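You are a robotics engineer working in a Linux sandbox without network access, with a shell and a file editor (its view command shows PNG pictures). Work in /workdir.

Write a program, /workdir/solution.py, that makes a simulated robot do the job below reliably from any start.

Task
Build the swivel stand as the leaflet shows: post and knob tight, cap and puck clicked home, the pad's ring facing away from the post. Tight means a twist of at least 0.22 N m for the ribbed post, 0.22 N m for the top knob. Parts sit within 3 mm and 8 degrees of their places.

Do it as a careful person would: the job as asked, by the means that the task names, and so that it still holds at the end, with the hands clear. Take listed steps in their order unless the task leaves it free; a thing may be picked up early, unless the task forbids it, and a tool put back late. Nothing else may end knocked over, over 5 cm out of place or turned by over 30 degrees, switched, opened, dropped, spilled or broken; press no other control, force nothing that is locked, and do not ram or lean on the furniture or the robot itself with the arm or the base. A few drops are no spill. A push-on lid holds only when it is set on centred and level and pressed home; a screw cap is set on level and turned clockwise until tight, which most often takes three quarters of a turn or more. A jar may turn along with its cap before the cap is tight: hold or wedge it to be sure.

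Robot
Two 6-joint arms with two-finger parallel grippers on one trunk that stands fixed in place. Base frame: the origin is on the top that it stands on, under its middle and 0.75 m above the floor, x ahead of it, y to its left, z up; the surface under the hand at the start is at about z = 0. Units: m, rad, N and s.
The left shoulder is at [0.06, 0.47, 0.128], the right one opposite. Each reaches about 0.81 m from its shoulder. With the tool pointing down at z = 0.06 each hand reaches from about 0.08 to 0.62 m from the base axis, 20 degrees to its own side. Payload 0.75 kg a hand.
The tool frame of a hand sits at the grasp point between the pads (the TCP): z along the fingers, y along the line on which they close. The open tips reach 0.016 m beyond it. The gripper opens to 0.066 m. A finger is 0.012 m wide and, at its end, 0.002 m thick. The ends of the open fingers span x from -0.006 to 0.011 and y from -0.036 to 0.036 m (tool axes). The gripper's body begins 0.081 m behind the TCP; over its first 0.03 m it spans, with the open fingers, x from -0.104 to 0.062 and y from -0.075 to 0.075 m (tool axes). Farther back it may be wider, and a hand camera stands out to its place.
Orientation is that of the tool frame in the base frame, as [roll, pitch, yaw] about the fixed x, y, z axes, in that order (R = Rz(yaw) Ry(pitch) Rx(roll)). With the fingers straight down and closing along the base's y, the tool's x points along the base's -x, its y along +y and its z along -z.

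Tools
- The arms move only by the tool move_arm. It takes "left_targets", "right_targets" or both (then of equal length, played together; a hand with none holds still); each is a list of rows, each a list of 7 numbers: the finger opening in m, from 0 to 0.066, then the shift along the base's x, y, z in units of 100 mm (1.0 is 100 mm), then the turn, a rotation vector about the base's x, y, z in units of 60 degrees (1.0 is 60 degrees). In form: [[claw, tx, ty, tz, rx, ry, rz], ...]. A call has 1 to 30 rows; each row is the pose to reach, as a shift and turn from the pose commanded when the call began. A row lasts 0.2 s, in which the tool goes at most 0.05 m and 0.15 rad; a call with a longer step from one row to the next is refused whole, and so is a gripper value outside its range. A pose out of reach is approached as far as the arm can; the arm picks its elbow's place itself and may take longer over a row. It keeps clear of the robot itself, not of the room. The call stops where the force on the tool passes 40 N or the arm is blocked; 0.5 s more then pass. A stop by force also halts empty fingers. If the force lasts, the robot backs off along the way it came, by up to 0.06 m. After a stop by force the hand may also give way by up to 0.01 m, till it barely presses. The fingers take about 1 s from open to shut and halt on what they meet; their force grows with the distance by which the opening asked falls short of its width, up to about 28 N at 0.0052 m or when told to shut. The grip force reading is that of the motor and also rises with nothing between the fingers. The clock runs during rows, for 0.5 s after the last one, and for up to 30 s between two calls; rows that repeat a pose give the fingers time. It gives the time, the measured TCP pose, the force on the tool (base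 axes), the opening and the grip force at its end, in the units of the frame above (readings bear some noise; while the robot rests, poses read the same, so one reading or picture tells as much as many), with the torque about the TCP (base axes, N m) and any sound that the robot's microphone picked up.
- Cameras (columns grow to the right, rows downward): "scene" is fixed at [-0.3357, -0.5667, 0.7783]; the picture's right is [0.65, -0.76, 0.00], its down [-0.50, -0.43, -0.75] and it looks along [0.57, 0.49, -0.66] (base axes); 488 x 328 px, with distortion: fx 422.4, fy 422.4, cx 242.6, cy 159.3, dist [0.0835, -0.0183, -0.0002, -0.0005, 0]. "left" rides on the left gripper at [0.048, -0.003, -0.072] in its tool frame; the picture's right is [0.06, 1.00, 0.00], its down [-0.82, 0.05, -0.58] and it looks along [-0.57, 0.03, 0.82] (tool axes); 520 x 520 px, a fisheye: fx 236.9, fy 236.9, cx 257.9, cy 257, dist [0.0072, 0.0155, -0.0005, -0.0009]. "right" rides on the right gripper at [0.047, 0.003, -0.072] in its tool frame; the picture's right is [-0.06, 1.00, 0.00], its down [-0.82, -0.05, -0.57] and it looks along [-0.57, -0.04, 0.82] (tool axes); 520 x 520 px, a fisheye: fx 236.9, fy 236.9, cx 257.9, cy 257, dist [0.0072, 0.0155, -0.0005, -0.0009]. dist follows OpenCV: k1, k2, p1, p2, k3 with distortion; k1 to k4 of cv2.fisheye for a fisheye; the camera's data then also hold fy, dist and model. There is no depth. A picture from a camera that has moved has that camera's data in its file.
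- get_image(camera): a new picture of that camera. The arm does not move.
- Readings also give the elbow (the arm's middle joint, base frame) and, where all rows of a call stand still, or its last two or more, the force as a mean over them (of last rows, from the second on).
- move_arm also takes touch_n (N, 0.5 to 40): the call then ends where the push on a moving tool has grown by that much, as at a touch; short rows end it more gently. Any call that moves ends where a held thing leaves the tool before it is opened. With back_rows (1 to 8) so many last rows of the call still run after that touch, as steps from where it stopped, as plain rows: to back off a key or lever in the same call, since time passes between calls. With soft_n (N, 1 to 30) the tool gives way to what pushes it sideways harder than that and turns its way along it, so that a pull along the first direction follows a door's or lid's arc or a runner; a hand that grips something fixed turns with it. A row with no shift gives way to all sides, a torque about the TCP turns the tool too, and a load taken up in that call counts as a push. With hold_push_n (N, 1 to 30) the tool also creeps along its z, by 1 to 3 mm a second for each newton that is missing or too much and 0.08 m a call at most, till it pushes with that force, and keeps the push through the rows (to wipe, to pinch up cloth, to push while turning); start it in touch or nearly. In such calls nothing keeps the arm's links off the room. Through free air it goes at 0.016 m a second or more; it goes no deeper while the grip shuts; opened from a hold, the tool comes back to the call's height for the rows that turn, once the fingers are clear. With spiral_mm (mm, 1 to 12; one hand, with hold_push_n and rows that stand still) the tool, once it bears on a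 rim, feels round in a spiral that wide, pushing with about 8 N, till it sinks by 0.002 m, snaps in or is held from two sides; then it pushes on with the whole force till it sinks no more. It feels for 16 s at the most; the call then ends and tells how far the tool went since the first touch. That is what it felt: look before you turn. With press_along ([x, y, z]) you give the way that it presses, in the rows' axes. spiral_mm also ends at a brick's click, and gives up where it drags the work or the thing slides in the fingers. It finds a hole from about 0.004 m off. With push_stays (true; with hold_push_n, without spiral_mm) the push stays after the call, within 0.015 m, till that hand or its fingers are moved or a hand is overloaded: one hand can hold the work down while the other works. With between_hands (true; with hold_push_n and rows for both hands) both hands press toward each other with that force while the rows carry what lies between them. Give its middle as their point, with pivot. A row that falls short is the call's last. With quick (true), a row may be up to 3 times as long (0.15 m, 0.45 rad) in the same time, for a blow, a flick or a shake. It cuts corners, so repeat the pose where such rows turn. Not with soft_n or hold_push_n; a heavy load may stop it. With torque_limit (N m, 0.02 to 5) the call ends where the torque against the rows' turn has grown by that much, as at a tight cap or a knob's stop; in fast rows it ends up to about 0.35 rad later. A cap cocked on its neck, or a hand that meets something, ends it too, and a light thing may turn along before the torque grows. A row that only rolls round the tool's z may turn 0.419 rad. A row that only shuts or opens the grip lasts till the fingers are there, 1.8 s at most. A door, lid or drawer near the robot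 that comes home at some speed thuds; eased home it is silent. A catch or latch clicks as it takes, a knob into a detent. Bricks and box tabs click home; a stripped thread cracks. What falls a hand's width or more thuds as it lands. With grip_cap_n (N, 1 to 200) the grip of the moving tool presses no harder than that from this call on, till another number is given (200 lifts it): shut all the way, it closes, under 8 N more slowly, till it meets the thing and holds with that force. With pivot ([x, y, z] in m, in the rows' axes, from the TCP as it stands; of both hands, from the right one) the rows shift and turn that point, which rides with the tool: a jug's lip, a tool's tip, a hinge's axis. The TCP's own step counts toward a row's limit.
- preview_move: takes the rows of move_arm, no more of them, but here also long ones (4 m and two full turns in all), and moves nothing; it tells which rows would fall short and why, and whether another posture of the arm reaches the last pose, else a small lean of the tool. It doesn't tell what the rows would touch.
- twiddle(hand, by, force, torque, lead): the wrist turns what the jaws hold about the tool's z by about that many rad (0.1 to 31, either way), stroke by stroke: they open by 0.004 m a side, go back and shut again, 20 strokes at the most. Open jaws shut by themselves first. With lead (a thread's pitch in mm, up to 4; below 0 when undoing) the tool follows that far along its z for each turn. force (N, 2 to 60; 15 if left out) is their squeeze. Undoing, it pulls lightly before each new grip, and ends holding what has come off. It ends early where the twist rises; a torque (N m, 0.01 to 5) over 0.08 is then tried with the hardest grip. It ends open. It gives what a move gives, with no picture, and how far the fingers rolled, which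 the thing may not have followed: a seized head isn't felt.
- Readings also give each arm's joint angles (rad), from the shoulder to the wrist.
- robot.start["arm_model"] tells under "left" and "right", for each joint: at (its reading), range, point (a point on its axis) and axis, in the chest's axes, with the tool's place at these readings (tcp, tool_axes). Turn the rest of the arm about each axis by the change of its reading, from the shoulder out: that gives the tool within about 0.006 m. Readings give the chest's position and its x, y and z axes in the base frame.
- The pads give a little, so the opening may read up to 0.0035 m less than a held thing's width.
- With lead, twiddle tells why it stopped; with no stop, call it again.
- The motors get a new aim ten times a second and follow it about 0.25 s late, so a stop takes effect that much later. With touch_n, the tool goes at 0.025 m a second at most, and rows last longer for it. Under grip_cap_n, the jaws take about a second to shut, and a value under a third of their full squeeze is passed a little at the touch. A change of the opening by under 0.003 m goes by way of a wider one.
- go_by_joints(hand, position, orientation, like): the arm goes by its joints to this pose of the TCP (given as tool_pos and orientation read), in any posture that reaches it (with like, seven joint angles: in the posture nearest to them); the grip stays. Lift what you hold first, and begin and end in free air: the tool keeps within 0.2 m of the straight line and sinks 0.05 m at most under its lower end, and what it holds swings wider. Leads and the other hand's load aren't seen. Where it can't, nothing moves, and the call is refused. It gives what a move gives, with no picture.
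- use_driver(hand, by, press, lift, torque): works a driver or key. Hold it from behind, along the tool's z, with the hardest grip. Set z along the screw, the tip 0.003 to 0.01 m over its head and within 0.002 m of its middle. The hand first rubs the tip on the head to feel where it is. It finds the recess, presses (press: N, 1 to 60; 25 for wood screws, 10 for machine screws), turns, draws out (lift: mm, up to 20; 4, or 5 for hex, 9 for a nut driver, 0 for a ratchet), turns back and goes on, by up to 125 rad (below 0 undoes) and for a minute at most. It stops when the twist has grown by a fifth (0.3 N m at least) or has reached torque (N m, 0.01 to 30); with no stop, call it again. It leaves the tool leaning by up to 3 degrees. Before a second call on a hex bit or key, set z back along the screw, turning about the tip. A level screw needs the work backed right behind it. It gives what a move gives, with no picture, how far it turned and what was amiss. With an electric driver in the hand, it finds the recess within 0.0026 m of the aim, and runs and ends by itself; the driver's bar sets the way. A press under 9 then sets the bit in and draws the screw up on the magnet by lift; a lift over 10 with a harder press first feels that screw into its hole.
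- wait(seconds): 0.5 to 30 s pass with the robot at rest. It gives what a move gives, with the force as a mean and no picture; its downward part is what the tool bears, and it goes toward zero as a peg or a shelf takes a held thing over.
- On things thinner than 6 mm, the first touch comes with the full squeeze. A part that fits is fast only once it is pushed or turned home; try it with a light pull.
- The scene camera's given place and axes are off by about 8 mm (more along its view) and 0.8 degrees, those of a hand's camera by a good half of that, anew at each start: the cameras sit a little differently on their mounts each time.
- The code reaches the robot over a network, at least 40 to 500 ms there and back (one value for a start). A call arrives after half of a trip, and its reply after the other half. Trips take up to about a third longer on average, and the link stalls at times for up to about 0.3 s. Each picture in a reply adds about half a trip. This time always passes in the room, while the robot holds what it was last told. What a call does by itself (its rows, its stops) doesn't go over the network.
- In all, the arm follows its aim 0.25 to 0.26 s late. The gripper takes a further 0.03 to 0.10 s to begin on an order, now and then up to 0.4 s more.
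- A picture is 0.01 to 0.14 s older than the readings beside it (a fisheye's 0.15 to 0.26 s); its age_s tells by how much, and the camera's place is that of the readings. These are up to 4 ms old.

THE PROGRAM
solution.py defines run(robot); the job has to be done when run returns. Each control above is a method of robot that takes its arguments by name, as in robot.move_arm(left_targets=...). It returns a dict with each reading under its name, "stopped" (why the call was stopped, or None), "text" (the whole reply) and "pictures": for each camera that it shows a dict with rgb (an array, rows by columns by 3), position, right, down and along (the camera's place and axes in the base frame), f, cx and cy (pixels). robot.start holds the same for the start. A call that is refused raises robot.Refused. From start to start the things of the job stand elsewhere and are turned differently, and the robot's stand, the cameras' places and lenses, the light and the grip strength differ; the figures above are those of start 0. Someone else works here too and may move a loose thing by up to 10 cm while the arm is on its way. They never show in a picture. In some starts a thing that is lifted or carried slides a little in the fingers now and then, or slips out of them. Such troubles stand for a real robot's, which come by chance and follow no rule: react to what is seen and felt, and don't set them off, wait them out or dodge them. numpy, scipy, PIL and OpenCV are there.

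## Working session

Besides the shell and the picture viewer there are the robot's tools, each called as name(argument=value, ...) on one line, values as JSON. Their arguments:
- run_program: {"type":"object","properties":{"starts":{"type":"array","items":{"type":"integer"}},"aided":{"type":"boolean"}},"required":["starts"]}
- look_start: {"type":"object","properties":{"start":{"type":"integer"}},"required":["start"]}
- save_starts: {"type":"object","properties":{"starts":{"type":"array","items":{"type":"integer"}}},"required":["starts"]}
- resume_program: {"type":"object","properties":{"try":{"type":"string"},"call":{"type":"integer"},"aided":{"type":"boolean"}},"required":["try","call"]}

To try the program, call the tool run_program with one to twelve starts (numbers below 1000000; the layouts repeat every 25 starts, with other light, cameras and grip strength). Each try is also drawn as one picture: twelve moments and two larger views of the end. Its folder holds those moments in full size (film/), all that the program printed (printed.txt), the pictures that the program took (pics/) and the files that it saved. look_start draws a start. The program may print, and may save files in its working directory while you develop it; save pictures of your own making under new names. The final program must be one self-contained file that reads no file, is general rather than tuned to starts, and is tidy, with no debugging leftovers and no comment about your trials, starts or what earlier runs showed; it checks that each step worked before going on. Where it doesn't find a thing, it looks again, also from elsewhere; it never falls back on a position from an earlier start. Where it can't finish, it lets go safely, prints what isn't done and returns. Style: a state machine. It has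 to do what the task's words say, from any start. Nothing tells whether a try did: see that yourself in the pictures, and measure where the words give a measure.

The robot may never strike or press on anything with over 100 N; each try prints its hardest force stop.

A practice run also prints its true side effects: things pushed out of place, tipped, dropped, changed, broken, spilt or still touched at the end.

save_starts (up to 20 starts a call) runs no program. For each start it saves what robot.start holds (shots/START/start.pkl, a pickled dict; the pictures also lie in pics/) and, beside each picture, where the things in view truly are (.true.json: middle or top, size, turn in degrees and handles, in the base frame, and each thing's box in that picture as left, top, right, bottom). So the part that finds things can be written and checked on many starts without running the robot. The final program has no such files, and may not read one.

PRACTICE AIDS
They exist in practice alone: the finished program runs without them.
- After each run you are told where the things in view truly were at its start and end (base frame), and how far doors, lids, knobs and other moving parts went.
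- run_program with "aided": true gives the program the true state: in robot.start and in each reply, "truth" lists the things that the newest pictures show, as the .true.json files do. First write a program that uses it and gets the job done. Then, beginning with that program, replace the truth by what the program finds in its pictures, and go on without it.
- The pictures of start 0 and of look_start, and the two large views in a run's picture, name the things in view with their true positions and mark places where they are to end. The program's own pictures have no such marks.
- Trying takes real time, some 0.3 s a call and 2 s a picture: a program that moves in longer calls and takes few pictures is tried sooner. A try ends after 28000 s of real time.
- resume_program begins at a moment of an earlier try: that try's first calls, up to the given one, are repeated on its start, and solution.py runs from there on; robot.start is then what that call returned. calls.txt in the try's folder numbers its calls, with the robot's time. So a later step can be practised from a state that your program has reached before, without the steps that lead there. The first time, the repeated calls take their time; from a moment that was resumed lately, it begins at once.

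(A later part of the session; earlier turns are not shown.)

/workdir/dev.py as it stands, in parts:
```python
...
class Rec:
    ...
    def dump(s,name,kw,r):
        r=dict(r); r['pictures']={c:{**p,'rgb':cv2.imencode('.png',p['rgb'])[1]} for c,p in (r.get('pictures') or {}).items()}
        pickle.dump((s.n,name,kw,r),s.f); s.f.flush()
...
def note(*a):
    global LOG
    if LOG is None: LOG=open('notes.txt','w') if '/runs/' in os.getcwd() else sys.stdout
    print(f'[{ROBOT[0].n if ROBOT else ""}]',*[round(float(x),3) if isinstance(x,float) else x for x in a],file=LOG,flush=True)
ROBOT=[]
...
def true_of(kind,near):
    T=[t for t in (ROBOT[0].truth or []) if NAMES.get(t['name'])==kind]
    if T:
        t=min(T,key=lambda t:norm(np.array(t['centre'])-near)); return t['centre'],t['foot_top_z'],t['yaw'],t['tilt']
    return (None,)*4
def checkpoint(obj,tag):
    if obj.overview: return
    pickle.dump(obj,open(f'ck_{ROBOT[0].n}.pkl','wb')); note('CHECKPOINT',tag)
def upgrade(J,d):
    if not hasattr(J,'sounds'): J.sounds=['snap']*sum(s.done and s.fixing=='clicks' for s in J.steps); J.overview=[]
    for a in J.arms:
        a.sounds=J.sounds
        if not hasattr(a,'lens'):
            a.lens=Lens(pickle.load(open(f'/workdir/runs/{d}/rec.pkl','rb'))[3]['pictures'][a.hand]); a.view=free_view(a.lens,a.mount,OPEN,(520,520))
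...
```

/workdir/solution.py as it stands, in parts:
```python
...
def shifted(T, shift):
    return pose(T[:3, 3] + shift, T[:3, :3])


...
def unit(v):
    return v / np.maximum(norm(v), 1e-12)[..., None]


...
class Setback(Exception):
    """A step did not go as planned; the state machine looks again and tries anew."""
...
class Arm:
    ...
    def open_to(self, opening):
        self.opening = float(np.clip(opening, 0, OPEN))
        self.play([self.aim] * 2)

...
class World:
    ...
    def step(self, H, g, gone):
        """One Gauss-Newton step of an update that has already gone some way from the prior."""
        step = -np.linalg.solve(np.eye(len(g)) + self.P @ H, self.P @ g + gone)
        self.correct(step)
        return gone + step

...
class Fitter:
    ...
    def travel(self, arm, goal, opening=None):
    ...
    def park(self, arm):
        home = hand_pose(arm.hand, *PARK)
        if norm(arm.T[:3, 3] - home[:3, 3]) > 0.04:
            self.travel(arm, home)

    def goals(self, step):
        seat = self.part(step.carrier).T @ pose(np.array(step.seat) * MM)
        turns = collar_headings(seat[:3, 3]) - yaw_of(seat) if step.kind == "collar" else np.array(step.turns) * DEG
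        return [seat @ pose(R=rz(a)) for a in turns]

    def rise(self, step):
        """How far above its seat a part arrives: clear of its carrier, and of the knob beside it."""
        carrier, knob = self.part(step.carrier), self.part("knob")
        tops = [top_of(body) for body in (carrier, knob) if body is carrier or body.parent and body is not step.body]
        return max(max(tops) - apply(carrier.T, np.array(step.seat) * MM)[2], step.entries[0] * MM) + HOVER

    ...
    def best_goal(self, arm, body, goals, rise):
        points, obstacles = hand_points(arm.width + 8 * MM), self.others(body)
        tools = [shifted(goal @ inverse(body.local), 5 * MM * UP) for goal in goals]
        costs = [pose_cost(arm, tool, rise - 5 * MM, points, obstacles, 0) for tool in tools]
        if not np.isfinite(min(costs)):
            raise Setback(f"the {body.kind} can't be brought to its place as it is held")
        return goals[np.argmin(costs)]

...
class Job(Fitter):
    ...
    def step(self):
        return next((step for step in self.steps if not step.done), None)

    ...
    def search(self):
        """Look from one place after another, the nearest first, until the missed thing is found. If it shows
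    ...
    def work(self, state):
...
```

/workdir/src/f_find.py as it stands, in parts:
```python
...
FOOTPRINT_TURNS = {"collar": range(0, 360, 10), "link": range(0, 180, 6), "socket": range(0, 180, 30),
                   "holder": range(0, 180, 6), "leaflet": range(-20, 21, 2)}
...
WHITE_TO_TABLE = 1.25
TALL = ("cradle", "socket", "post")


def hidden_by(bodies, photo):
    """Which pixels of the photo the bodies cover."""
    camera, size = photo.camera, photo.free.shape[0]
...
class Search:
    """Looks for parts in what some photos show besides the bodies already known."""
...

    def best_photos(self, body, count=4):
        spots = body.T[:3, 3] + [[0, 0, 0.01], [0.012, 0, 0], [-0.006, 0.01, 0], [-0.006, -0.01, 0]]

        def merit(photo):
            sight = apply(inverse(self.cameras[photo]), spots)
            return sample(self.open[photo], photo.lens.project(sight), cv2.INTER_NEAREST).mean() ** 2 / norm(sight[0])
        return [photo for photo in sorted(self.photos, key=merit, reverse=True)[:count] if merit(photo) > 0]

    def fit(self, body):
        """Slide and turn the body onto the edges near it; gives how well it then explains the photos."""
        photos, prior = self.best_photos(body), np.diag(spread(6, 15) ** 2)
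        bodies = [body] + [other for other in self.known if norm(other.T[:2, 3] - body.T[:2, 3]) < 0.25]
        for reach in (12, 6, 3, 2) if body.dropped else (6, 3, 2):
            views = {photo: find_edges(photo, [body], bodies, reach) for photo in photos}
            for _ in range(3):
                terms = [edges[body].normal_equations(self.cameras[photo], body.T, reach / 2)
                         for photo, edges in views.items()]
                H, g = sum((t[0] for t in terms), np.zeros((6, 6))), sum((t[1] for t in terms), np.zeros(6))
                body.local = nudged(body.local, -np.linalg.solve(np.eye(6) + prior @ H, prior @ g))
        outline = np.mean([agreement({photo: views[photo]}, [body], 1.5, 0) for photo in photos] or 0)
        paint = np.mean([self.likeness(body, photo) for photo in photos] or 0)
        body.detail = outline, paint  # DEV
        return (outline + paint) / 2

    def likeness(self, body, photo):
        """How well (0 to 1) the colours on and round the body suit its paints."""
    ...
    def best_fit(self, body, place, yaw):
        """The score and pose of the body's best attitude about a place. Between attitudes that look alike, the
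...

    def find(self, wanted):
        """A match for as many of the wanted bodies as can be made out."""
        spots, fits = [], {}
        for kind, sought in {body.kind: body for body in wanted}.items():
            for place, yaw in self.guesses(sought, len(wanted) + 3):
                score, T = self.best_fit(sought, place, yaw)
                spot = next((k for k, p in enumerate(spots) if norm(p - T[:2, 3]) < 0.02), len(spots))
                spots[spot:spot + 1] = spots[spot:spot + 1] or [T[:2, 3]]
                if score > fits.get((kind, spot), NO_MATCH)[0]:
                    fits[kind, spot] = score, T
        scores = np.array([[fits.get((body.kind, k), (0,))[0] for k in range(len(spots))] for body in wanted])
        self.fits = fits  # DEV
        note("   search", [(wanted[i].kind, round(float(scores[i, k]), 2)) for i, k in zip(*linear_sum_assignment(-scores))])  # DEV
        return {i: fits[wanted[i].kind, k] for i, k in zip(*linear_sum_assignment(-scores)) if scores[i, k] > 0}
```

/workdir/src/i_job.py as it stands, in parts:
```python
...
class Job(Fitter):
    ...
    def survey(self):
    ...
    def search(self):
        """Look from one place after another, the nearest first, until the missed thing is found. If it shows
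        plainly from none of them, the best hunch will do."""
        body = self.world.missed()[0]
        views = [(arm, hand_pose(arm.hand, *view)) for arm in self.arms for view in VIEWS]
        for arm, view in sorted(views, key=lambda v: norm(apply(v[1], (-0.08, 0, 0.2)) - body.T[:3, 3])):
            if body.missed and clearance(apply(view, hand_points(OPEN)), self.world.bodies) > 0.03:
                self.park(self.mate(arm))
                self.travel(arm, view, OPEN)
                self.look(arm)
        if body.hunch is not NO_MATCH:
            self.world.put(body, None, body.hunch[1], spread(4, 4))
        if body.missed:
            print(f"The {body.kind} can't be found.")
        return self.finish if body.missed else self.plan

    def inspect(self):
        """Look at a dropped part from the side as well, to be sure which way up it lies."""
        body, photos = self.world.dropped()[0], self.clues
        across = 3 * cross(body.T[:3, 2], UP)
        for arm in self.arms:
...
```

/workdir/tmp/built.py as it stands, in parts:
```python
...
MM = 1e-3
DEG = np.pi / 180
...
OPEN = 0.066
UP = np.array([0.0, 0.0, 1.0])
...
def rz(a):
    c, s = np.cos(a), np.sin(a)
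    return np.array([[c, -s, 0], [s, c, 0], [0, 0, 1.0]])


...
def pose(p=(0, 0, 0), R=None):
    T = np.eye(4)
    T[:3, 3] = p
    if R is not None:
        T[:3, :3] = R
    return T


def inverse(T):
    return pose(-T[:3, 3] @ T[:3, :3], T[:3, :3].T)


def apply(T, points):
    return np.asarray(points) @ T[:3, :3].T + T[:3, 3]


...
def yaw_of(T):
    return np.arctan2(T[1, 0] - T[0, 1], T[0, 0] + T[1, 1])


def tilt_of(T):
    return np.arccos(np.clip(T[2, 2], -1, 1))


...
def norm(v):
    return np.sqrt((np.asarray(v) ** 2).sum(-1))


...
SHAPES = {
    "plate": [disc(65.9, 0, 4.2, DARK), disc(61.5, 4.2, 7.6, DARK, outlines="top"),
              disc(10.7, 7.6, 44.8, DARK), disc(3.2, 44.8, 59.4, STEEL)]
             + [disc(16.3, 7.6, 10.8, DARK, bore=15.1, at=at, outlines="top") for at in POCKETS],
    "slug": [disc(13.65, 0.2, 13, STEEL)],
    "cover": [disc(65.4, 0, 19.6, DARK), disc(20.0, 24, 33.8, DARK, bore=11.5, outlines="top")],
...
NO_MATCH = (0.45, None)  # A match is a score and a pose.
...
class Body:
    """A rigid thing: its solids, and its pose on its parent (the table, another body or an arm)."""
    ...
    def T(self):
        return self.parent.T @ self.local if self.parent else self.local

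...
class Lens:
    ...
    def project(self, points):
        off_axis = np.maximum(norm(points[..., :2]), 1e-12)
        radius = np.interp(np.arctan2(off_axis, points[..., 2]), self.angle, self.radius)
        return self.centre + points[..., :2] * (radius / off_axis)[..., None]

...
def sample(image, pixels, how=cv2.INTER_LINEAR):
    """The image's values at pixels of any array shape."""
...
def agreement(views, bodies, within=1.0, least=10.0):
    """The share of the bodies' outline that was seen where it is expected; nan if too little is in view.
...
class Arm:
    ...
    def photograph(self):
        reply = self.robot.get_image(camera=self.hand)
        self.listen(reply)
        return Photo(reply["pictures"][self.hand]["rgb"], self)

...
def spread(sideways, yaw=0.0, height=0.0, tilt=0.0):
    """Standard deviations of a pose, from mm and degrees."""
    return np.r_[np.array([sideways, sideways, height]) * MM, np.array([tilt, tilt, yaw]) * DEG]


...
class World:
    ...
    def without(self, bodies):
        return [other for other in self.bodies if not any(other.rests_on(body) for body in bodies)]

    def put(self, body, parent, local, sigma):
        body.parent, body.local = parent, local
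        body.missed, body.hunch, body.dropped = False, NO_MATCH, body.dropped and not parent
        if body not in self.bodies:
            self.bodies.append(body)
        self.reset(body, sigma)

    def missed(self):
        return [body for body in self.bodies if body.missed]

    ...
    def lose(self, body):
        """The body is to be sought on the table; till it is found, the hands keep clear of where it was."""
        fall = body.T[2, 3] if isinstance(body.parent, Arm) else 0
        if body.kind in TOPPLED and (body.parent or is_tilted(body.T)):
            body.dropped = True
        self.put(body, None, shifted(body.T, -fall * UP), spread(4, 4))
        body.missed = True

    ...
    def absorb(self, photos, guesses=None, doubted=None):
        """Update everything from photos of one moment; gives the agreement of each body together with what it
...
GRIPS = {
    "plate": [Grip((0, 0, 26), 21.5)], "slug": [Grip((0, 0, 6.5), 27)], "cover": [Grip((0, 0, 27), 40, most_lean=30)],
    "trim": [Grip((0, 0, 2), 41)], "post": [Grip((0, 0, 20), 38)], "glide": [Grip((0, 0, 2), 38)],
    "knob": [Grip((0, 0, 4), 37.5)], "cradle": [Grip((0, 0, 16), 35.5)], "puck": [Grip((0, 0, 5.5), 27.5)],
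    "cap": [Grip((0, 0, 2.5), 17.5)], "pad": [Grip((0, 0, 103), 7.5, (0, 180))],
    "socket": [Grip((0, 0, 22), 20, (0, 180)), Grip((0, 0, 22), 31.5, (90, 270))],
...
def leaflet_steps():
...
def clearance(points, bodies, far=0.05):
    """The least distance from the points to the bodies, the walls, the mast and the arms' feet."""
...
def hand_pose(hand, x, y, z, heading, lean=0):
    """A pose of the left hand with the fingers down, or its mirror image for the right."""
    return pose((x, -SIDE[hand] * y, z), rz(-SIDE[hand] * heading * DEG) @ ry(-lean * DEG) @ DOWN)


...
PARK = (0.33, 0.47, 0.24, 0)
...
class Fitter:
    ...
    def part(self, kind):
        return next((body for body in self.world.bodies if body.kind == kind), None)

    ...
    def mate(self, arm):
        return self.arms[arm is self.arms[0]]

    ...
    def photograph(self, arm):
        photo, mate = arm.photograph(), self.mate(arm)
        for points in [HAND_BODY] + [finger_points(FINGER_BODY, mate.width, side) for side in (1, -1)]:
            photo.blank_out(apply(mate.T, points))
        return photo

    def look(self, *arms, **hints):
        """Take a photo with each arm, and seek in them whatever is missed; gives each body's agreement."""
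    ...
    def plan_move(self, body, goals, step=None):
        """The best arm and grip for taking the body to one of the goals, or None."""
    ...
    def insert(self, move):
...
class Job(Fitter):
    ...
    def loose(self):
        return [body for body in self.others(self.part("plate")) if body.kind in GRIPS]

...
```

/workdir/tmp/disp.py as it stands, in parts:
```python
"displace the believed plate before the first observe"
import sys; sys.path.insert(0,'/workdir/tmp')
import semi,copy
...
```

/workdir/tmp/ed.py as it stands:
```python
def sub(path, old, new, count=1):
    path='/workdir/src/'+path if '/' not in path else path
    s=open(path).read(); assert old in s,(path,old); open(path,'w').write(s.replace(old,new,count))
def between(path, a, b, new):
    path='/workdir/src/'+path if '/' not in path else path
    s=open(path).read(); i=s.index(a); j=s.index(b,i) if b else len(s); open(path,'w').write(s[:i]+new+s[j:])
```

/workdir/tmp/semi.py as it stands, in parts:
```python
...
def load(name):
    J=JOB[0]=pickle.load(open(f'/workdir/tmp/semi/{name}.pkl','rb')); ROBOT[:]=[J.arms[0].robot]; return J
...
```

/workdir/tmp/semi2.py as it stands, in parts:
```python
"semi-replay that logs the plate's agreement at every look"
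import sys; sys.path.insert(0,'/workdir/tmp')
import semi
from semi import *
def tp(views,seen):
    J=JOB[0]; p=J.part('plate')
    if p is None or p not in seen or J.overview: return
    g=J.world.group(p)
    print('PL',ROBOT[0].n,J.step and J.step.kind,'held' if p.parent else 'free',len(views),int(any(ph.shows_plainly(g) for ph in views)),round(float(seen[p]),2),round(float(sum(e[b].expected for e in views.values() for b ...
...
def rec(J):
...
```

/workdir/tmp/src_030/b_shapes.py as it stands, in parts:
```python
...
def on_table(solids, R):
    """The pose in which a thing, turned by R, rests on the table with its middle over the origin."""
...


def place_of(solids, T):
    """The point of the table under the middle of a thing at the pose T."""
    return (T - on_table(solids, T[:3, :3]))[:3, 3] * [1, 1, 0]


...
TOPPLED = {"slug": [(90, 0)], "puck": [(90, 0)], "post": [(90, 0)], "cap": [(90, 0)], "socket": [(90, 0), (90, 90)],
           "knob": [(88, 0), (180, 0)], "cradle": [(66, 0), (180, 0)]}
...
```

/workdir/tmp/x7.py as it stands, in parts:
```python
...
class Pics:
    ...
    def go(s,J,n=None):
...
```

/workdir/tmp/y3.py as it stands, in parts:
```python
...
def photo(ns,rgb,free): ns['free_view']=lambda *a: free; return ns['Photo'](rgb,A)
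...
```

```bash
cd /workdir; export OPENBLAS_NUM_THREADS=1; cat tmp/mock.py; cat > tmp/pf.py <<'E'
"which perches can be gripped?"
import sys; sys.path.insert(0,'/workdir')
from dev import *
d=sys.argv[1]; seen=set()
for l in open(f'runs/{d}/notes.txt'):
    m=re.match(r'\[(\d+)\] CHECKPOINT plan',l)
    if not m: continue
    J=pickle.load(open(f'runs/{d}/ck_{m[1]}.pkl','rb')); upgrade(J,d); st=J.step
    for old,new in zip(J.steps,leaflet_steps()):
        for k in ('seat','entries','turns','fixing','carrier','frail','sag'): setattr(old,k,getattr(new,k))
    for b in J.world.bodies: b.solids=SHAPES[b.kind]
    if not st or st.name in seen or st.kind in('cover','collar','link','pad') or J.site is None or norm(J.part('plate').T[:3,3]-J.site)>.022 or st.name in('slug 1','slug 2','slug 3'): continue
    seen.add(st.name); b=next(b for b in J.loose() if b.kind==st.kind); P=J.part('plate').T[:3,3]; out=''
    for r in (41,52):
        for a in range(0,360,30):
            b.local=pose(P+rz(a*DEG)[:,0]*r*MM+UP*(0.0108 if st.kind=='slug' else 0.027)); b.parent=None
            mv=J.plan_move(b,[b.T]); out+=f" {mv.arm.hand[0]}{(180-tilt_of(mv.tool)/DEG)/10:.0f}" if mv else ' --'
        out+=' |'
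    print(f'{st.name:17}',out,round(yaw_of(J.part('collar').T)/DEG),flush=True)
E
python tmp/pf.py 030_start145 > tmp/d1.txt & python tmp/pf.py 030_start146 > tmp/d2.txt; wait; cat tmp/d1.txt tmp/d2.txt
```

```text
import sys; sys.path.insert(0,'/workdir')
import dev, json, collections
from dev import *
REF=pickle.load(open('/workdir/runs/014_start5/ck_37.pkl','rb'))
def layout(s):
    T=[]; src=[json.load(open(f))['things'] for f in glob.glob(f'/workdir/shots/{s}/pics/*.true.json')]
    if os.path.exists(f'/workdir/shots/{s}/full.json'): src=[json.load(open(f'/workdir/shots/{s}/full.json'))]
    for things in src:
        for t in things:
            if not any(u['name']==t['name'] and norm(np.array(u['centre'])-t['centre'])<.01 for u in T): T.append(t)
    return T
class Mock:
    class Refused(Exception): pass
    def __init__(s,st,chaos):
        s.r0=pickle.load(open(f'/workdir/shots/{st}/start.pkl','rb')); s.T={h:readpose(s.r0,h) for h in HANDS}; s.w={h:OPEN for h in HANDS}; s.n=0; s.clock=0; s.truth=None; s.turned=collections.Counter(); s.job=None; s.q={}; s.tq=0.1
        s.start=s.reply(); s.start['pictures']=s.r0['pictures']; s.rng=np.random.default_rng(st+100*chaos); s.chaos=chaos; s.photos=0
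    def reply(s,stopped=None):
        r=dict(stopped=stopped,text='a click',clock=s.clock,heard='')
        for h in HANDS:
            a=joints_for(h,s.T[h]); s.q[h]=np.clip(s.q.get(h,a),a-SLACK,a+SLACK); T=forward(h,s.q[h])
            r.update({h+'_tool_pos':T[:3,3],h+'_orientation':Rotation.from_matrix(T[:3,:3]).as_euler('xyz'),h+'_grip_width':s.w[h],h+'_force':[0,0,0],h+'_torque':[0,0,s.tq]})
        return r
    def go_by_joints(s,hand,position,orientation,like):
        s.n+=1; s.T[hand]=pose(position,Rotation.from_euler('xyz',orientation).as_matrix()); return s.reply()
    def move_arm(s,**kw):
        s.n+=1; (k,rows),=[x for x in kw.items() if 'targets' in x[0]]; h=k[:-8]; T0=s.T[h]; assert 0<len(rows)<=30; stop=None
        for i,w in enumerate(np.array(rows)):
            T=nudged(T0,np.r_[w[1:4]/10,w[4:]*60*DEG]); d=twist_between(s.T[h],T); roll=d[3:]@T[:3,2]
            assert norm(d[:3])<=.05 and (norm(d[3:])<=.15 or norm(d[3:])<min(.419,abs(roll)+.002)),d
            assert joint_margin(h,T)>-0.12,(h,joints_for(h,T))
            s.T[h]=T; m=s.job.move; a=joints_for(h,T); s.q[h]=np.clip(s.q[h],a-SLACK,a+SLACK)
            s.w[h]=w[0] if w[0] or not m else m.grip.width*MM
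            if not w[0] and m and m.step and m.step.fixing=='screws' and norm(d[:3])<1e-4: s.turned[m.body.kind]+=roll; s.tq=.1 if s.turned[m.body.kind]<20 else .6
            if s.chaos and s.rng.uniform()<0.002: stop='stopped by chaos'; break
        s.clock+=.2*len(rows)+.8
        return s.reply(stop)
dev.find_mount=lambda p,given,o: given
Arm.press=lambda s,f: s.play(s.timed([np.r_[(s.q+s.bias)[:5],s.aim[5]]],.3))
dev.checkpoint=lambda *a: None
class MJ(Job):
    def look(s,*arms,**k):
        arm=arms[0]; R=arm.robot; R.photos+=len(arms); R.n+=len(arms)
        for b in s.world.missed():
            if R.rng.uniform()<.5: b.missed=False
        if R.chaos and R.rng.uniform()<0.03 and not s.part("plate").parent:
            roots=[b for b in s.world.bodies if not b.parent and b.kind in GRIPS]; b=s.part('plate') if R.rng.uniform()<.5 and not s.part('plate').parent else roots[R.rng.integers(len(roots))]; old=b.local
            for _ in range(20):
                b.local=shifted(old,rz(R.rng.uniform(0,7))[:,0]*R.rng.uniform(.03,.1))
                if clearance(apply(b.T,surface_points(b.solids)),s.others(b))>.01 and clearance(apply(arm.T,hand_points(arm.width)),s.world.group(b))>.005: s.log.append(f'<{b.kind} moved>'); break
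                b.local=old
        return {b:0.8 for b in s.world.bodies}
    def inspect(s):
        b=s.world.dropped()[0]; t=tilt_of(b.T); b.local=tipped(b.solids,b.T,t-np.pi/2) if t>1.7 else b.T if t>1 else standing(b.T); b.dropped=False; s.photograph=lambda a: None
        for a in s.arms: s.park(s.mate(a)); s.side_photos(a,b,3*cross(b.T[:3,2],UP))
        return s.plan
    def locate_old(s,bodies,*a):
        bodies[0].missed=False; return True
    def click(s):
        s.sounds.append('snap'); return super().click()
    def check(s):
        if s.move.step.frail: s.sounds.append('pop')
        return super().check()
    def watch(s,a,place,*r):
        ok=super().watch(a,place,*r); v=apply(a.T,a.mount[:3,3])-place
        if not ok: s.log.append('(blind)')
        elif os.environ.get('V'): s.log.append(f'({norm(v)*100:.0f},{np.arctan2(v[1],v[0])/DEG:.0f},{np.arcsin(unit(v)[2])/DEG:.0f},o{np.arccos(-unit(v)@(a.T@a.mount)[:3,2])/DEG:.0f})')
        return ok
    def old_bring(s,m):
        super().bring(m); a=m.eyes[-1]; v=apply(a.T,a.mount[:3,3])-(s.part(m.step.carrier).T@m.seat)[:3,3]-m.step.entries[-1]*MM*UP
        if len(m.eyes)<2: s.log.append('(blind)')
        elif os.environ.get('V'): s.log.append(f'({norm(v)*100:.0f},{np.arctan2(v[1],v[0])/DEG:.0f},{np.arcsin(unit(v)[2])/DEG:.0f},r{a.q[5]:.1f})')
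    def take(s):
        m=s.move; s.log.append(f"{m.body.kind}{'' if m.step else '>'}:{m.arm.hand[0]}{round(180-tilt_of(m.origin@m.tool)/DEG) or ''}"); return super().take()
def trial(st,chaos=0):
    R=Mock(st,chaos); ROBOT[:]=[R]; J=R.job=MJ(R); J.log=[]; W=J.world; T=layout(st)
    dev.note=lambda *a: J.log.append('!'+str(a[1])[:45]) if a[0]=='SETBACK' else None
    dev.print=lambda *a: J.log.append(' '.join(map(str,a)))
    for b in truth_bodies(T):
        if b.kind=='pad': h=Body('holder',SHAPES['holder'],None); W.put(h,None,standing(b.T),spread(1)); W.put(b,h,pose(7*MM*UP),spread(1))
        else: W.put(b,None,b.T,spread(1))
    lf=[t for t in T if 'leaflet' in t['name']]; L=REF.part('leaflet').T
    if lf: L=pose(np.r_[lf[0]['centre'][:2],0],rz((lf[0]['yaw']+96)*DEG))@pose((-.601,.001,0))@L
    W.put(Body('leaflet',SHAPES['leaflet'],None),None,L,spread(1))
    for k in (collections.Counter(sum(KIT,()))-collections.Counter(b.kind for b in W.bodies)).elements():
        J.log.append('?'+k); b=Body(k,SHAPES[k],None)
        if k=='holder': W.put(b,None,REF.part('holder').T,spread(1)); W.put(Body('pad',SHAPES['pad'],None),b,pose(7*MM*UP),spread(1)); continue
        while True:
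            b.local=shifted(REF.part(k).T,np.r_[R.rng.normal(0,.05,2),0])
            if clearance(apply(b.T,surface_points(b.solids)),W.bodies)>.03: break
        W.put(b,None,b.local,spread(1))
    t=time.time(); J.work(J.plan)
    print(st,f'cpu {time.time()-t:.0f} sim {R.clock:.0f} calls {R.n} ph {R.photos}',J.site[:2],' '.join(J.log),flush=True)
if __name__=='__main__':
    for st in eval(sys.argv[1]): trial(st,int((sys.argv+[0])[2]))
slug 4             r0 r0 r0 l3 r2 -- r3 r2 -- r2 r3 r0 | l0 r0 r0 r0 l0 l0 l0 r0 r0 r0 l0 l0 | 122
trim ring          r0 r0 r0 l0 l0 l0 r0 r0 r0 l0 l0 l0 | r0 r0 r0 l0 r0 l0 r0 r0 l0 l0 l0 l0 | 122
post               r0 r0 l0 l0 l0 l0 r0 r0 r0 l0 l0 l0 | l0 r0 l0 l0 l0 l0 r0 l0 l0 l0 l0 l0 | 122
lower glide ring   l2 l2 l2 l2 l2 l2 r1 r2 r2 r2 r2 r2 | l2 l2 l2 l2 l2 l2 l1 r2 r2 r2 r2 r2 | 122
upper glide ring   -- l3 l2 l2 l2 l2 r1 r2 r2 r2 r4 r2 | -- l4 l4 l2 l2 l2 r2 r2 r2 r2 -- r3 | -2
knob               -- l3 l2 l2 l2 l2 r1 r2 r2 r2 r4 r2 | -- l4 l3 l2 l2 l2 r1 r2 r2 r2 -- r3 | -2
cradle             -- l2 l4 l2 l2 l2 r1 r2 r2 r2 r4 r3 | -- l4 -- l2 l2 l2 r1 r2 r2 r2 -- r4 | -6
puck               -- -- -- -- r3 r3 -- -- -- -- -- -- | -- -- -- l2 r3 r3 r3 r4 -- -- -- -- | -6
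cap                -- -- -- -- r3 r3 -- -- -- -- -- -- | r4 -- -- l3 r3 r3 r3 -- -- -- -- -- | -6
socket             -- -- -- -- -- -- -- -- -- -- -- -- | -- -- -- -- -- -- -- -- -- -- -- -- | -5
slug 4             l0 l2 l2 r3 -- r1 l2 -- l1 r2 l0 l0 | r0 r0 r0 l0 l1 l0 r0 r1 r0 l0 l0 l0 | 29
trim ring          r0 r0 r0 r0 l0 l0 r0 r0 r0 r0 l0 l0 | r0 r0 r0 r0 r0 l0 r0 r0 r0 r0 l0 l0 | 29
post               r0 r0 l0 l0 l0 l0 r0 r0 l0 l0 l0 l0 | r0 r0 l0 l0 l0 l0 r0 l0 l0 l0 l0 l0 | 29
lower glide ring   l2 l2 l2 l2 l2 l2 r1 r2 r2 r2 r2 r2 | l2 l2 l2 l2 l2 l2 r1 r2 r2 r2 r2 r2 | 29
upper glide ring   -- l3 l2 -- l2 l2 r1 r2 r2 r2 r4 r2 | -- l4 l2 l2 l2 l2 l1 r2 r2 r2 -- r3 | -2
knob               -- l3 l2 -- l2 l2 r1 r2 r2 r2 r4 r2 | -- l4 l2 l2 l2 l2 r1 r2 r2 r2 -- r3 | -2
cradle             -- -- l2 -- l2 l2 r2 r2 r2 r2 -- r2 | -- -- l2 l2 l2 l2 r1 r2 r2 r2 -- r2 | 6
puck               -- -- -- -- r3 r3 -- -- r4 -- -- -- | -- -- l4 l3 l3 r3 r4 -- -- r4 -- r4 | 6
cap                -- -- -- -- r3 r3 -- -- r4 -- -- -- | -- -- -- l3 r3 r3 r4 -- -- r4 -- -- | 6
socket             -- -- -- -- -- -- -- -- -- -- -- -- | -- -- -- -- -- r1 -- -- -- -- -- -- | 7
```

```bash
cd /workdir; export OPENBLAS_NUM_THREADS=1; cp -r src tmp/src_036; grep -n "place_of" src/*.py | cut -c1-170; (NS=6 timeout 500 python tmp/semi2.py 038_start189 570 > tmp/p189.txt 2>&1); grep "DESYNC\|SETBACK\|pick" tmp/p189.txt | cut -c1-60 | head -30
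```

```text
src/b_shapes.py:127:def place_of(solids, T):
src/f_find.py:180:            place = place_of(body.solids, T)
src/g_plan.py:62:    return shifted(on_table(solids, T[:3, :3] @ turn(-angle * hinge_of(T))), place_of(solids, T))
src/i_job.py:147:        body.local = T = Search(self.others(body), photos).best_fit(body, place_of(body.solids, body.T), 0)[1]
src/i_job.py:151:        note("   inspected", body.kind, tilt_of(T) / DEG, T[:3, 2], place_of(body.solids, T) * 1e3, true_of(body.kind, T[:3, 3]))  # DEV
[50] pick glide left lean 0.0 width 0.038 off [ 0. -0.  0.  
[70] SETBACK the cap is not where it was
[85] SETBACK the cap is not where it was
DESYNC skipped [88, 96, 99, 104]
DESYNC skipped [115, 117, 123, 125, 133, 137]
DESYNC skipped [146]
DESYNC skipped [156, 160]
DESYNC skipped [166]
DESYNC skipped [175]
DESYNC skipped [184, 191, 195]
DESYNC skipped [200]
DESYNC skipped [205]
DESYNC skipped [221, 224]
DESYNC skipped [227]
DESYNC skipped [247]
DESYNC skipped [251, 258, 262]
```

```bash
cd /workdir; export OPENBLAS_NUM_THREADS=1; python - <<'E'
import sys; sys.path.insert(0,'tmp')
from ed import sub
sub('b_shapes.py','''    """The point of the table under the middle of a thing at the pose T."""
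    return (T - on_table(solids, T[:3, :3]))[:3, 3] * [1, 1, 0]
''','''    """The point under the middle of a thing at the pose T, on what it lies on."""
    return (T - on_table(solids, T[:3, :3]))[:3, 3]
''')
sub('f_find.py','''TALL = ("cradle", "socket", "post")
''','''TALL = ("cradle", "socket", "post")
# A part may fall onto the stand's base: the height of that face, bare and covered, and places on it.
PERCH_HEIGHTS = {"plate": 9.5 * MM, "cover": 26.5 * MM}
PERCHES = [radius * MM * rz(a * DEG)[:, 0] for radius in (38, 52) for a in range(0, 360, 15)]
''')
sub('f_find.py','''        """Slide and turn the body onto the edges near it; gives how well it then explains the photos."""
''','''        """Slide and turn the body onto the edges near it; gives how well it then explains the photos.
        Its colours count only against the table."""
''')
sub('f_find.py','''        paint = np.mean([self.likeness(body, photo) for photo in photos] or 0)
''','''        if place_of(body.solids, body.T)[2] > 5 * MM:
            return outline
        paint = np.mean([self.likeness(body, photo) for photo in photos] or 0)
''')
sub('f_find.py','''    def find(self, wanted):
''','''    def find_perched(self, body, middle):
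        """The best match for the body on the face of the stand's base that has this middle."""
        rough, fits = replace(body, dropped=False), []
        for perch, yaw in itertools.product(PERCHES, FOOTPRINT_TURNS.get(body.kind, (0,))[::3]):
            score, T = self.best_fit(rough, middle + perch, yaw * DEG)
            if clearance(place_of(body.solids, T)[None] + 5 * MM * UP, self.known) > 0:
                fits.append((score, T))
        fits.sort(key=lambda fit: -fit[0])
        self.rough = fits  # DEV
        note("   perched", body.kind, [(round(float(s), 2), (T[:3, 3] * 1e3).round()) for s, T in fits[:8]])  # DEV
        return max((self.best_fit(body, place_of(body.solids, T), yaw_of(T)) for _, T in fits[:4]),
                   key=lambda fit: fit[0], default=NO_MATCH)

    def find(self, wanted):
''')
sub('i_job.py','''        plainly from none of them, the best hunch will do."""
        body = self.world.missed()[0]
''','''        plainly from none of them, it may have fallen onto the stand; else the best hunch will do."""
        body, plate, photos = self.world.missed()[0], self.part("plate"), self.clues
''')
sub('i_job.py','''                self.look(arm)
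        if body.hunch is not NO_MATCH:
''','''                self.look(arm)
                photos = photos + self.clues[-1:]
        if body.missed and body.kind in GRIPS and not plate.missed:
            face = plate.T[:3, 3] + PERCH_HEIGHTS["cover" if self.part("cover").parent else "plate"] * UP
            self.perch_photos = photos  # DEV
            checkpoint(self, "perch")  # DEV
            perched = Search(self.world.without(self.world.missed()), photos).find_perched(body, face)
            note("   perch", perched[0], body.hunch[0])  # DEV
            body.hunch = max(body.hunch, perched, key=lambda match: match[0])
        if body.hunch is not NO_MATCH:
''')
E
cat > tmp/p1.py <<'E'
import sys; sys.path.insert(0,'/workdir/tmp')
from x7 import *
J,R=survey('038_start189'); ROBOT[:]=[R]; W=J.world; J.overview=[]
p=J.part('plate'); W.put(p,None,pose((.168,.012,0),rz(-106*DEG)),spread(4,4))
for st in J.steps[:9]:
    st.body=next(b for b in W.bodies if b.kind==st.kind and not b.parent); W.put(st.body,J.part(st.carrier),pose(np.array(st.seat)*MM,rz(107*DEG*(st.kind=='collar'))),spread(.5,3,.5,.5)); st.done=True
g=next(b for b in W.bodies if b.kind=='glide' and not b.parent); W.lose(g); P=[]
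W.put(J.part('cap'),None,pose((.114,-.157,0)),spread(3))
for n in (575,576,579,582,584,587,589,592,596,599):
    a=R.go(J,n); a.width=0.015 if n==575 else OPEN; J.mate(a).T=hand_pose(J.mate(a).hand,*PARK); ph=J.photograph(a); P.append(ph); print(n,round(W.absorb([ph])[p],2))
pickle.dump((J,P,g),open('tmp/perch189.pkl','wb'))
t=time.time(); S=Search(W.without(W.missed()),P); s,T=S.find_perched(g,p.T[:3,3]+.0265*UP); print(s,(T-p.T)[:3,3]*1e3,time.time()-t,np.round([f[0] for f in S.rough],2))
for k in ('knob','cradle','cap','slug','trim','socket','post'):
    b=Body(k,SHAPES[k],pose(),dropped=k in TOPPLED); t=time.time(); s,T=S.find_perched(b,p.T[:3,3]+.0265*UP); print(k,round(s,2),(T-p.T)[:3,3]*1e3,round(time.time()-t))
E
python tmp/p1.py 2>&1 | grep -v "search \[\|perched" | cut -c1-330
```

```text
[575]       refit plate 0.201 0.787 [11.36 -1.92 -0.    0.    0.    4.52]
[575]       refit cap 0.249 1.0 [11.9  -2.49  0.    0.    0.    0.05]
575 0.85
576 nan
579 0.77
582 0.79
584 0.84
587 0.85
589 0.85
592 0.81
596 0.68
599 0.61
0.005 [38.   0.  26.5] 1.129072904586792 [0. 0. 0. 0. 0. 0. 0. 0. 0. 0. 0. 0. 0. 0. 0. 0. 0. 0. 0. 0. 0. 0. 0. 0. 0. 0. 0. 0. 0. 0. 0. 0. 0. 0. 0. 0. 0. 0. 0. 0. 0. 0. 0. 0. 0. 0. 0. 0.]
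knob 0.5 [26.67 23.9  45.49] 0
cradle 0.0 [38.   0.  26.5] 0
cap 0.0 [38.   0.  26.5] 0
slug 0.0 [38.   0.  26.5] 0
trim 0.0 [38.   0.  26.5] 0
socket 0.89 [ 44.39 -13.03  42.4 ] 3
post 0.58 [61.48 -2.31 45.9 ] 2
```

```bash
cd /workdir; export OPENBLAS_NUM_THREADS=1; python - <<'E'
import sys; sys.path.insert(0,'tmp')
from ed import sub
sub('f_find.py','''    def best_photos(self, body, count=4):
''','''    def best_photos(self, body, perched):
''')
sub('f_find.py','''            sight = apply(inverse(self.cameras[photo]), spots)
            return sample(self.open[photo], photo.lens.project(sight), cv2.INTER_NEAREST).mean() ** 2 / norm(sight[0])
        return [photo for photo in sorted(self.photos, key=merit, reverse=True)[:count] if merit(photo) > 0]
''','''            sight, usable = apply(inverse(self.cameras[photo]), spots), photo.free if perched else self.open[photo]
            return sample(usable, photo.lens.project(sight), cv2.INTER_NEAREST).mean() ** 2 / norm(sight[0])
        return list(filter(merit, sorted(self.photos, key=merit, reverse=True)[:6 if perched else 4]))
''')
sub('f_find.py','''        photos, prior = self.best_photos(body), np.diag(spread(6, 15) ** 2)
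''','''        perched = place_of(body.solids, body.T)[2] > 5 * MM
        photos, prior = self.best_photos(body, perched), np.diag(spread(6, 15) ** 2)
''')
sub('f_find.py','''        outline = np.mean([agreement({photo: views[photo]}, [body], 1.5, 0) for photo in photos] or 0)
        if place_of(body.solids, body.T)[2] > 5 * MM:
            return outline
''','''        if perched:
            return agreement(views, [body], least=0)
        outline = np.mean([agreement({photo: views[photo]}, [body], 1.5, 0) for photo in photos] or 0)
''')
E
cat > tmp/p2.py <<'E'
import sys; sys.path.insert(0,'/workdir/tmp')
from x7 import *
J,P,g=pickle.load(open('tmp/perch189.pkl','rb')); W=J.world; p=J.part('plate'); ROBOT[:]=[J.arms[0].robot]
t=time.time(); S=Search(W.without(W.missed()),P); s,T=S.find_perched(g,p.T[:3,3]+.0265*UP); print(s,(T-p.T)[:3,3]*1e3,time.time()-t,np.round([f[0] for f in S.rough],2))
for k in ('knob','cradle','cap','slug','trim','socket','post'):
    b=Body(k,SHAPES[k],pose(),dropped=k in TOPPLED); t=time.time(); s,T=S.find_perched(b,p.T[:3,3]+.0265*UP); print(k,round(s,2),(T-p.T)[:3,3]*1e3,round(time.time()-t))
E
python tmp/p2.py 2>&1 | grep -v "search \[\|perched" | cut -c1-330
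```

```text
0.8887721827574941 [ 35.73 -17.3   26.5 ] 3.8893861770629883 [0.89 0.89 0.28 0.24 0.24 0.24 0.23 0.23 0.22 0.21 0.21 0.2  0.2  0.19 0.18 0.18 0.18 0.18 0.17 0.16 0.16 0.16 0.15 0.15 0.15 0.15 0.15 0.13 0.12 0.12 0.12 0.12 0.11 0.11 0.1  0.1  0.09 0.09 0.09
 0.09 0.08 0.08 0.08 0.08 0.07 0.07 0.06 0.05]
knob 0.55 [ 41.3  -16.14  45.49] 12
cradle 0.54 [42.52  0.25 36.09] 13
cap 0.5 [ 53.27 -20.33  35.3 ] 8
slug 0.42 [ 43.45 -31.96  40.15] 8
trim 0.58 [ 34.31 -17.26  26.5 ] 3
socket 0.6 [ 52.8 -21.5  42.4] 39
post 0.42 [ 48.9  -35.97  45.9 ] 13
```

```bash
cd /workdir; export OPENBLAS_NUM_THREADS=1; cat > tmp/sol_perch.py <<'E'
import sys; sys.path.insert(0,'/workdir')
import dev,collections
from dev import *
T0=time.time(); plain=dev.note; ST=int(re.search(r'start(\d+)',os.getcwd()+'start0')[1]); rng=np.random.default_rng(ST); LIMIT=40
PLAN=[dict(slug=4,trim=2),dict(trim=1,glide=2,post=0,collar=1),dict(glide=1,knob=3),dict(post=3)][ST%4]
class Enough(Exception): pass
def counted(*a):
    plain(*a)
    if time.time()-T0>LIMIT*60: raise Enough
dev.note=counted
DONE=collections.Counter()
class Perch(Job):
    def bring(s,m):
        k,arm=m.body.kind,m.arm
        if all(DONE[x]>=n for x,n in PLAN.items()): raise Enough
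        if DONE[k]<PLAN.get(k,0) and not DONE[m.step.name+'*']>=(1 if k in('slug','glide') else 9):
            DONE[k]+=1; DONE[m.step.name+'*']+=1; rise=s.rise(m.step); goal=s.best_goal(arm,m.body,s.goals(m.step),rise)
            s.park(s.mate(arm)); P=s.part('plate').T[:3,3]; way=unit((m.body.T[:3,3]-P)*[1,1,0]); r=rng.uniform(32,52)*MM
            s.travel(arm,shifted(goal@inverse(m.body.local),(rise+.01)*UP+(P+r*way-goal[:3,3])*[1,1,0]))
            arm.open_to(arm.width+9*MM); arm.load_width=1
            raise Setback(f'EMULATED {k} at {r*way*1e3}')
        super().bring(m)
    def plan(s):
        if s.move and s.site is not None and not s.move.body.parent: note('   TRUE',s.move.body.kind,s.move.body.missed,s.move.body.T[:3,3]*1e3,true_of(s.move.body.kind,s.move.body.T[:3,3]),true_of('plate',0)[0])
        return super().plan()
Perch.__module__='dev'; dev.Perch=Perch
def run(robot):
    robot=Rec(robot); ROBOT[:]=[robot]; J=Perch(robot)
    try: J.work(J.survey)
    except Enough: print('enough')
    print('next',J.step and J.step.name,dict(DONE),'min',round((time.time()-T0)/60))
E
cp tmp/sol_perch.py solution.py; python -c "import solution"
```

```text
(no output)
```

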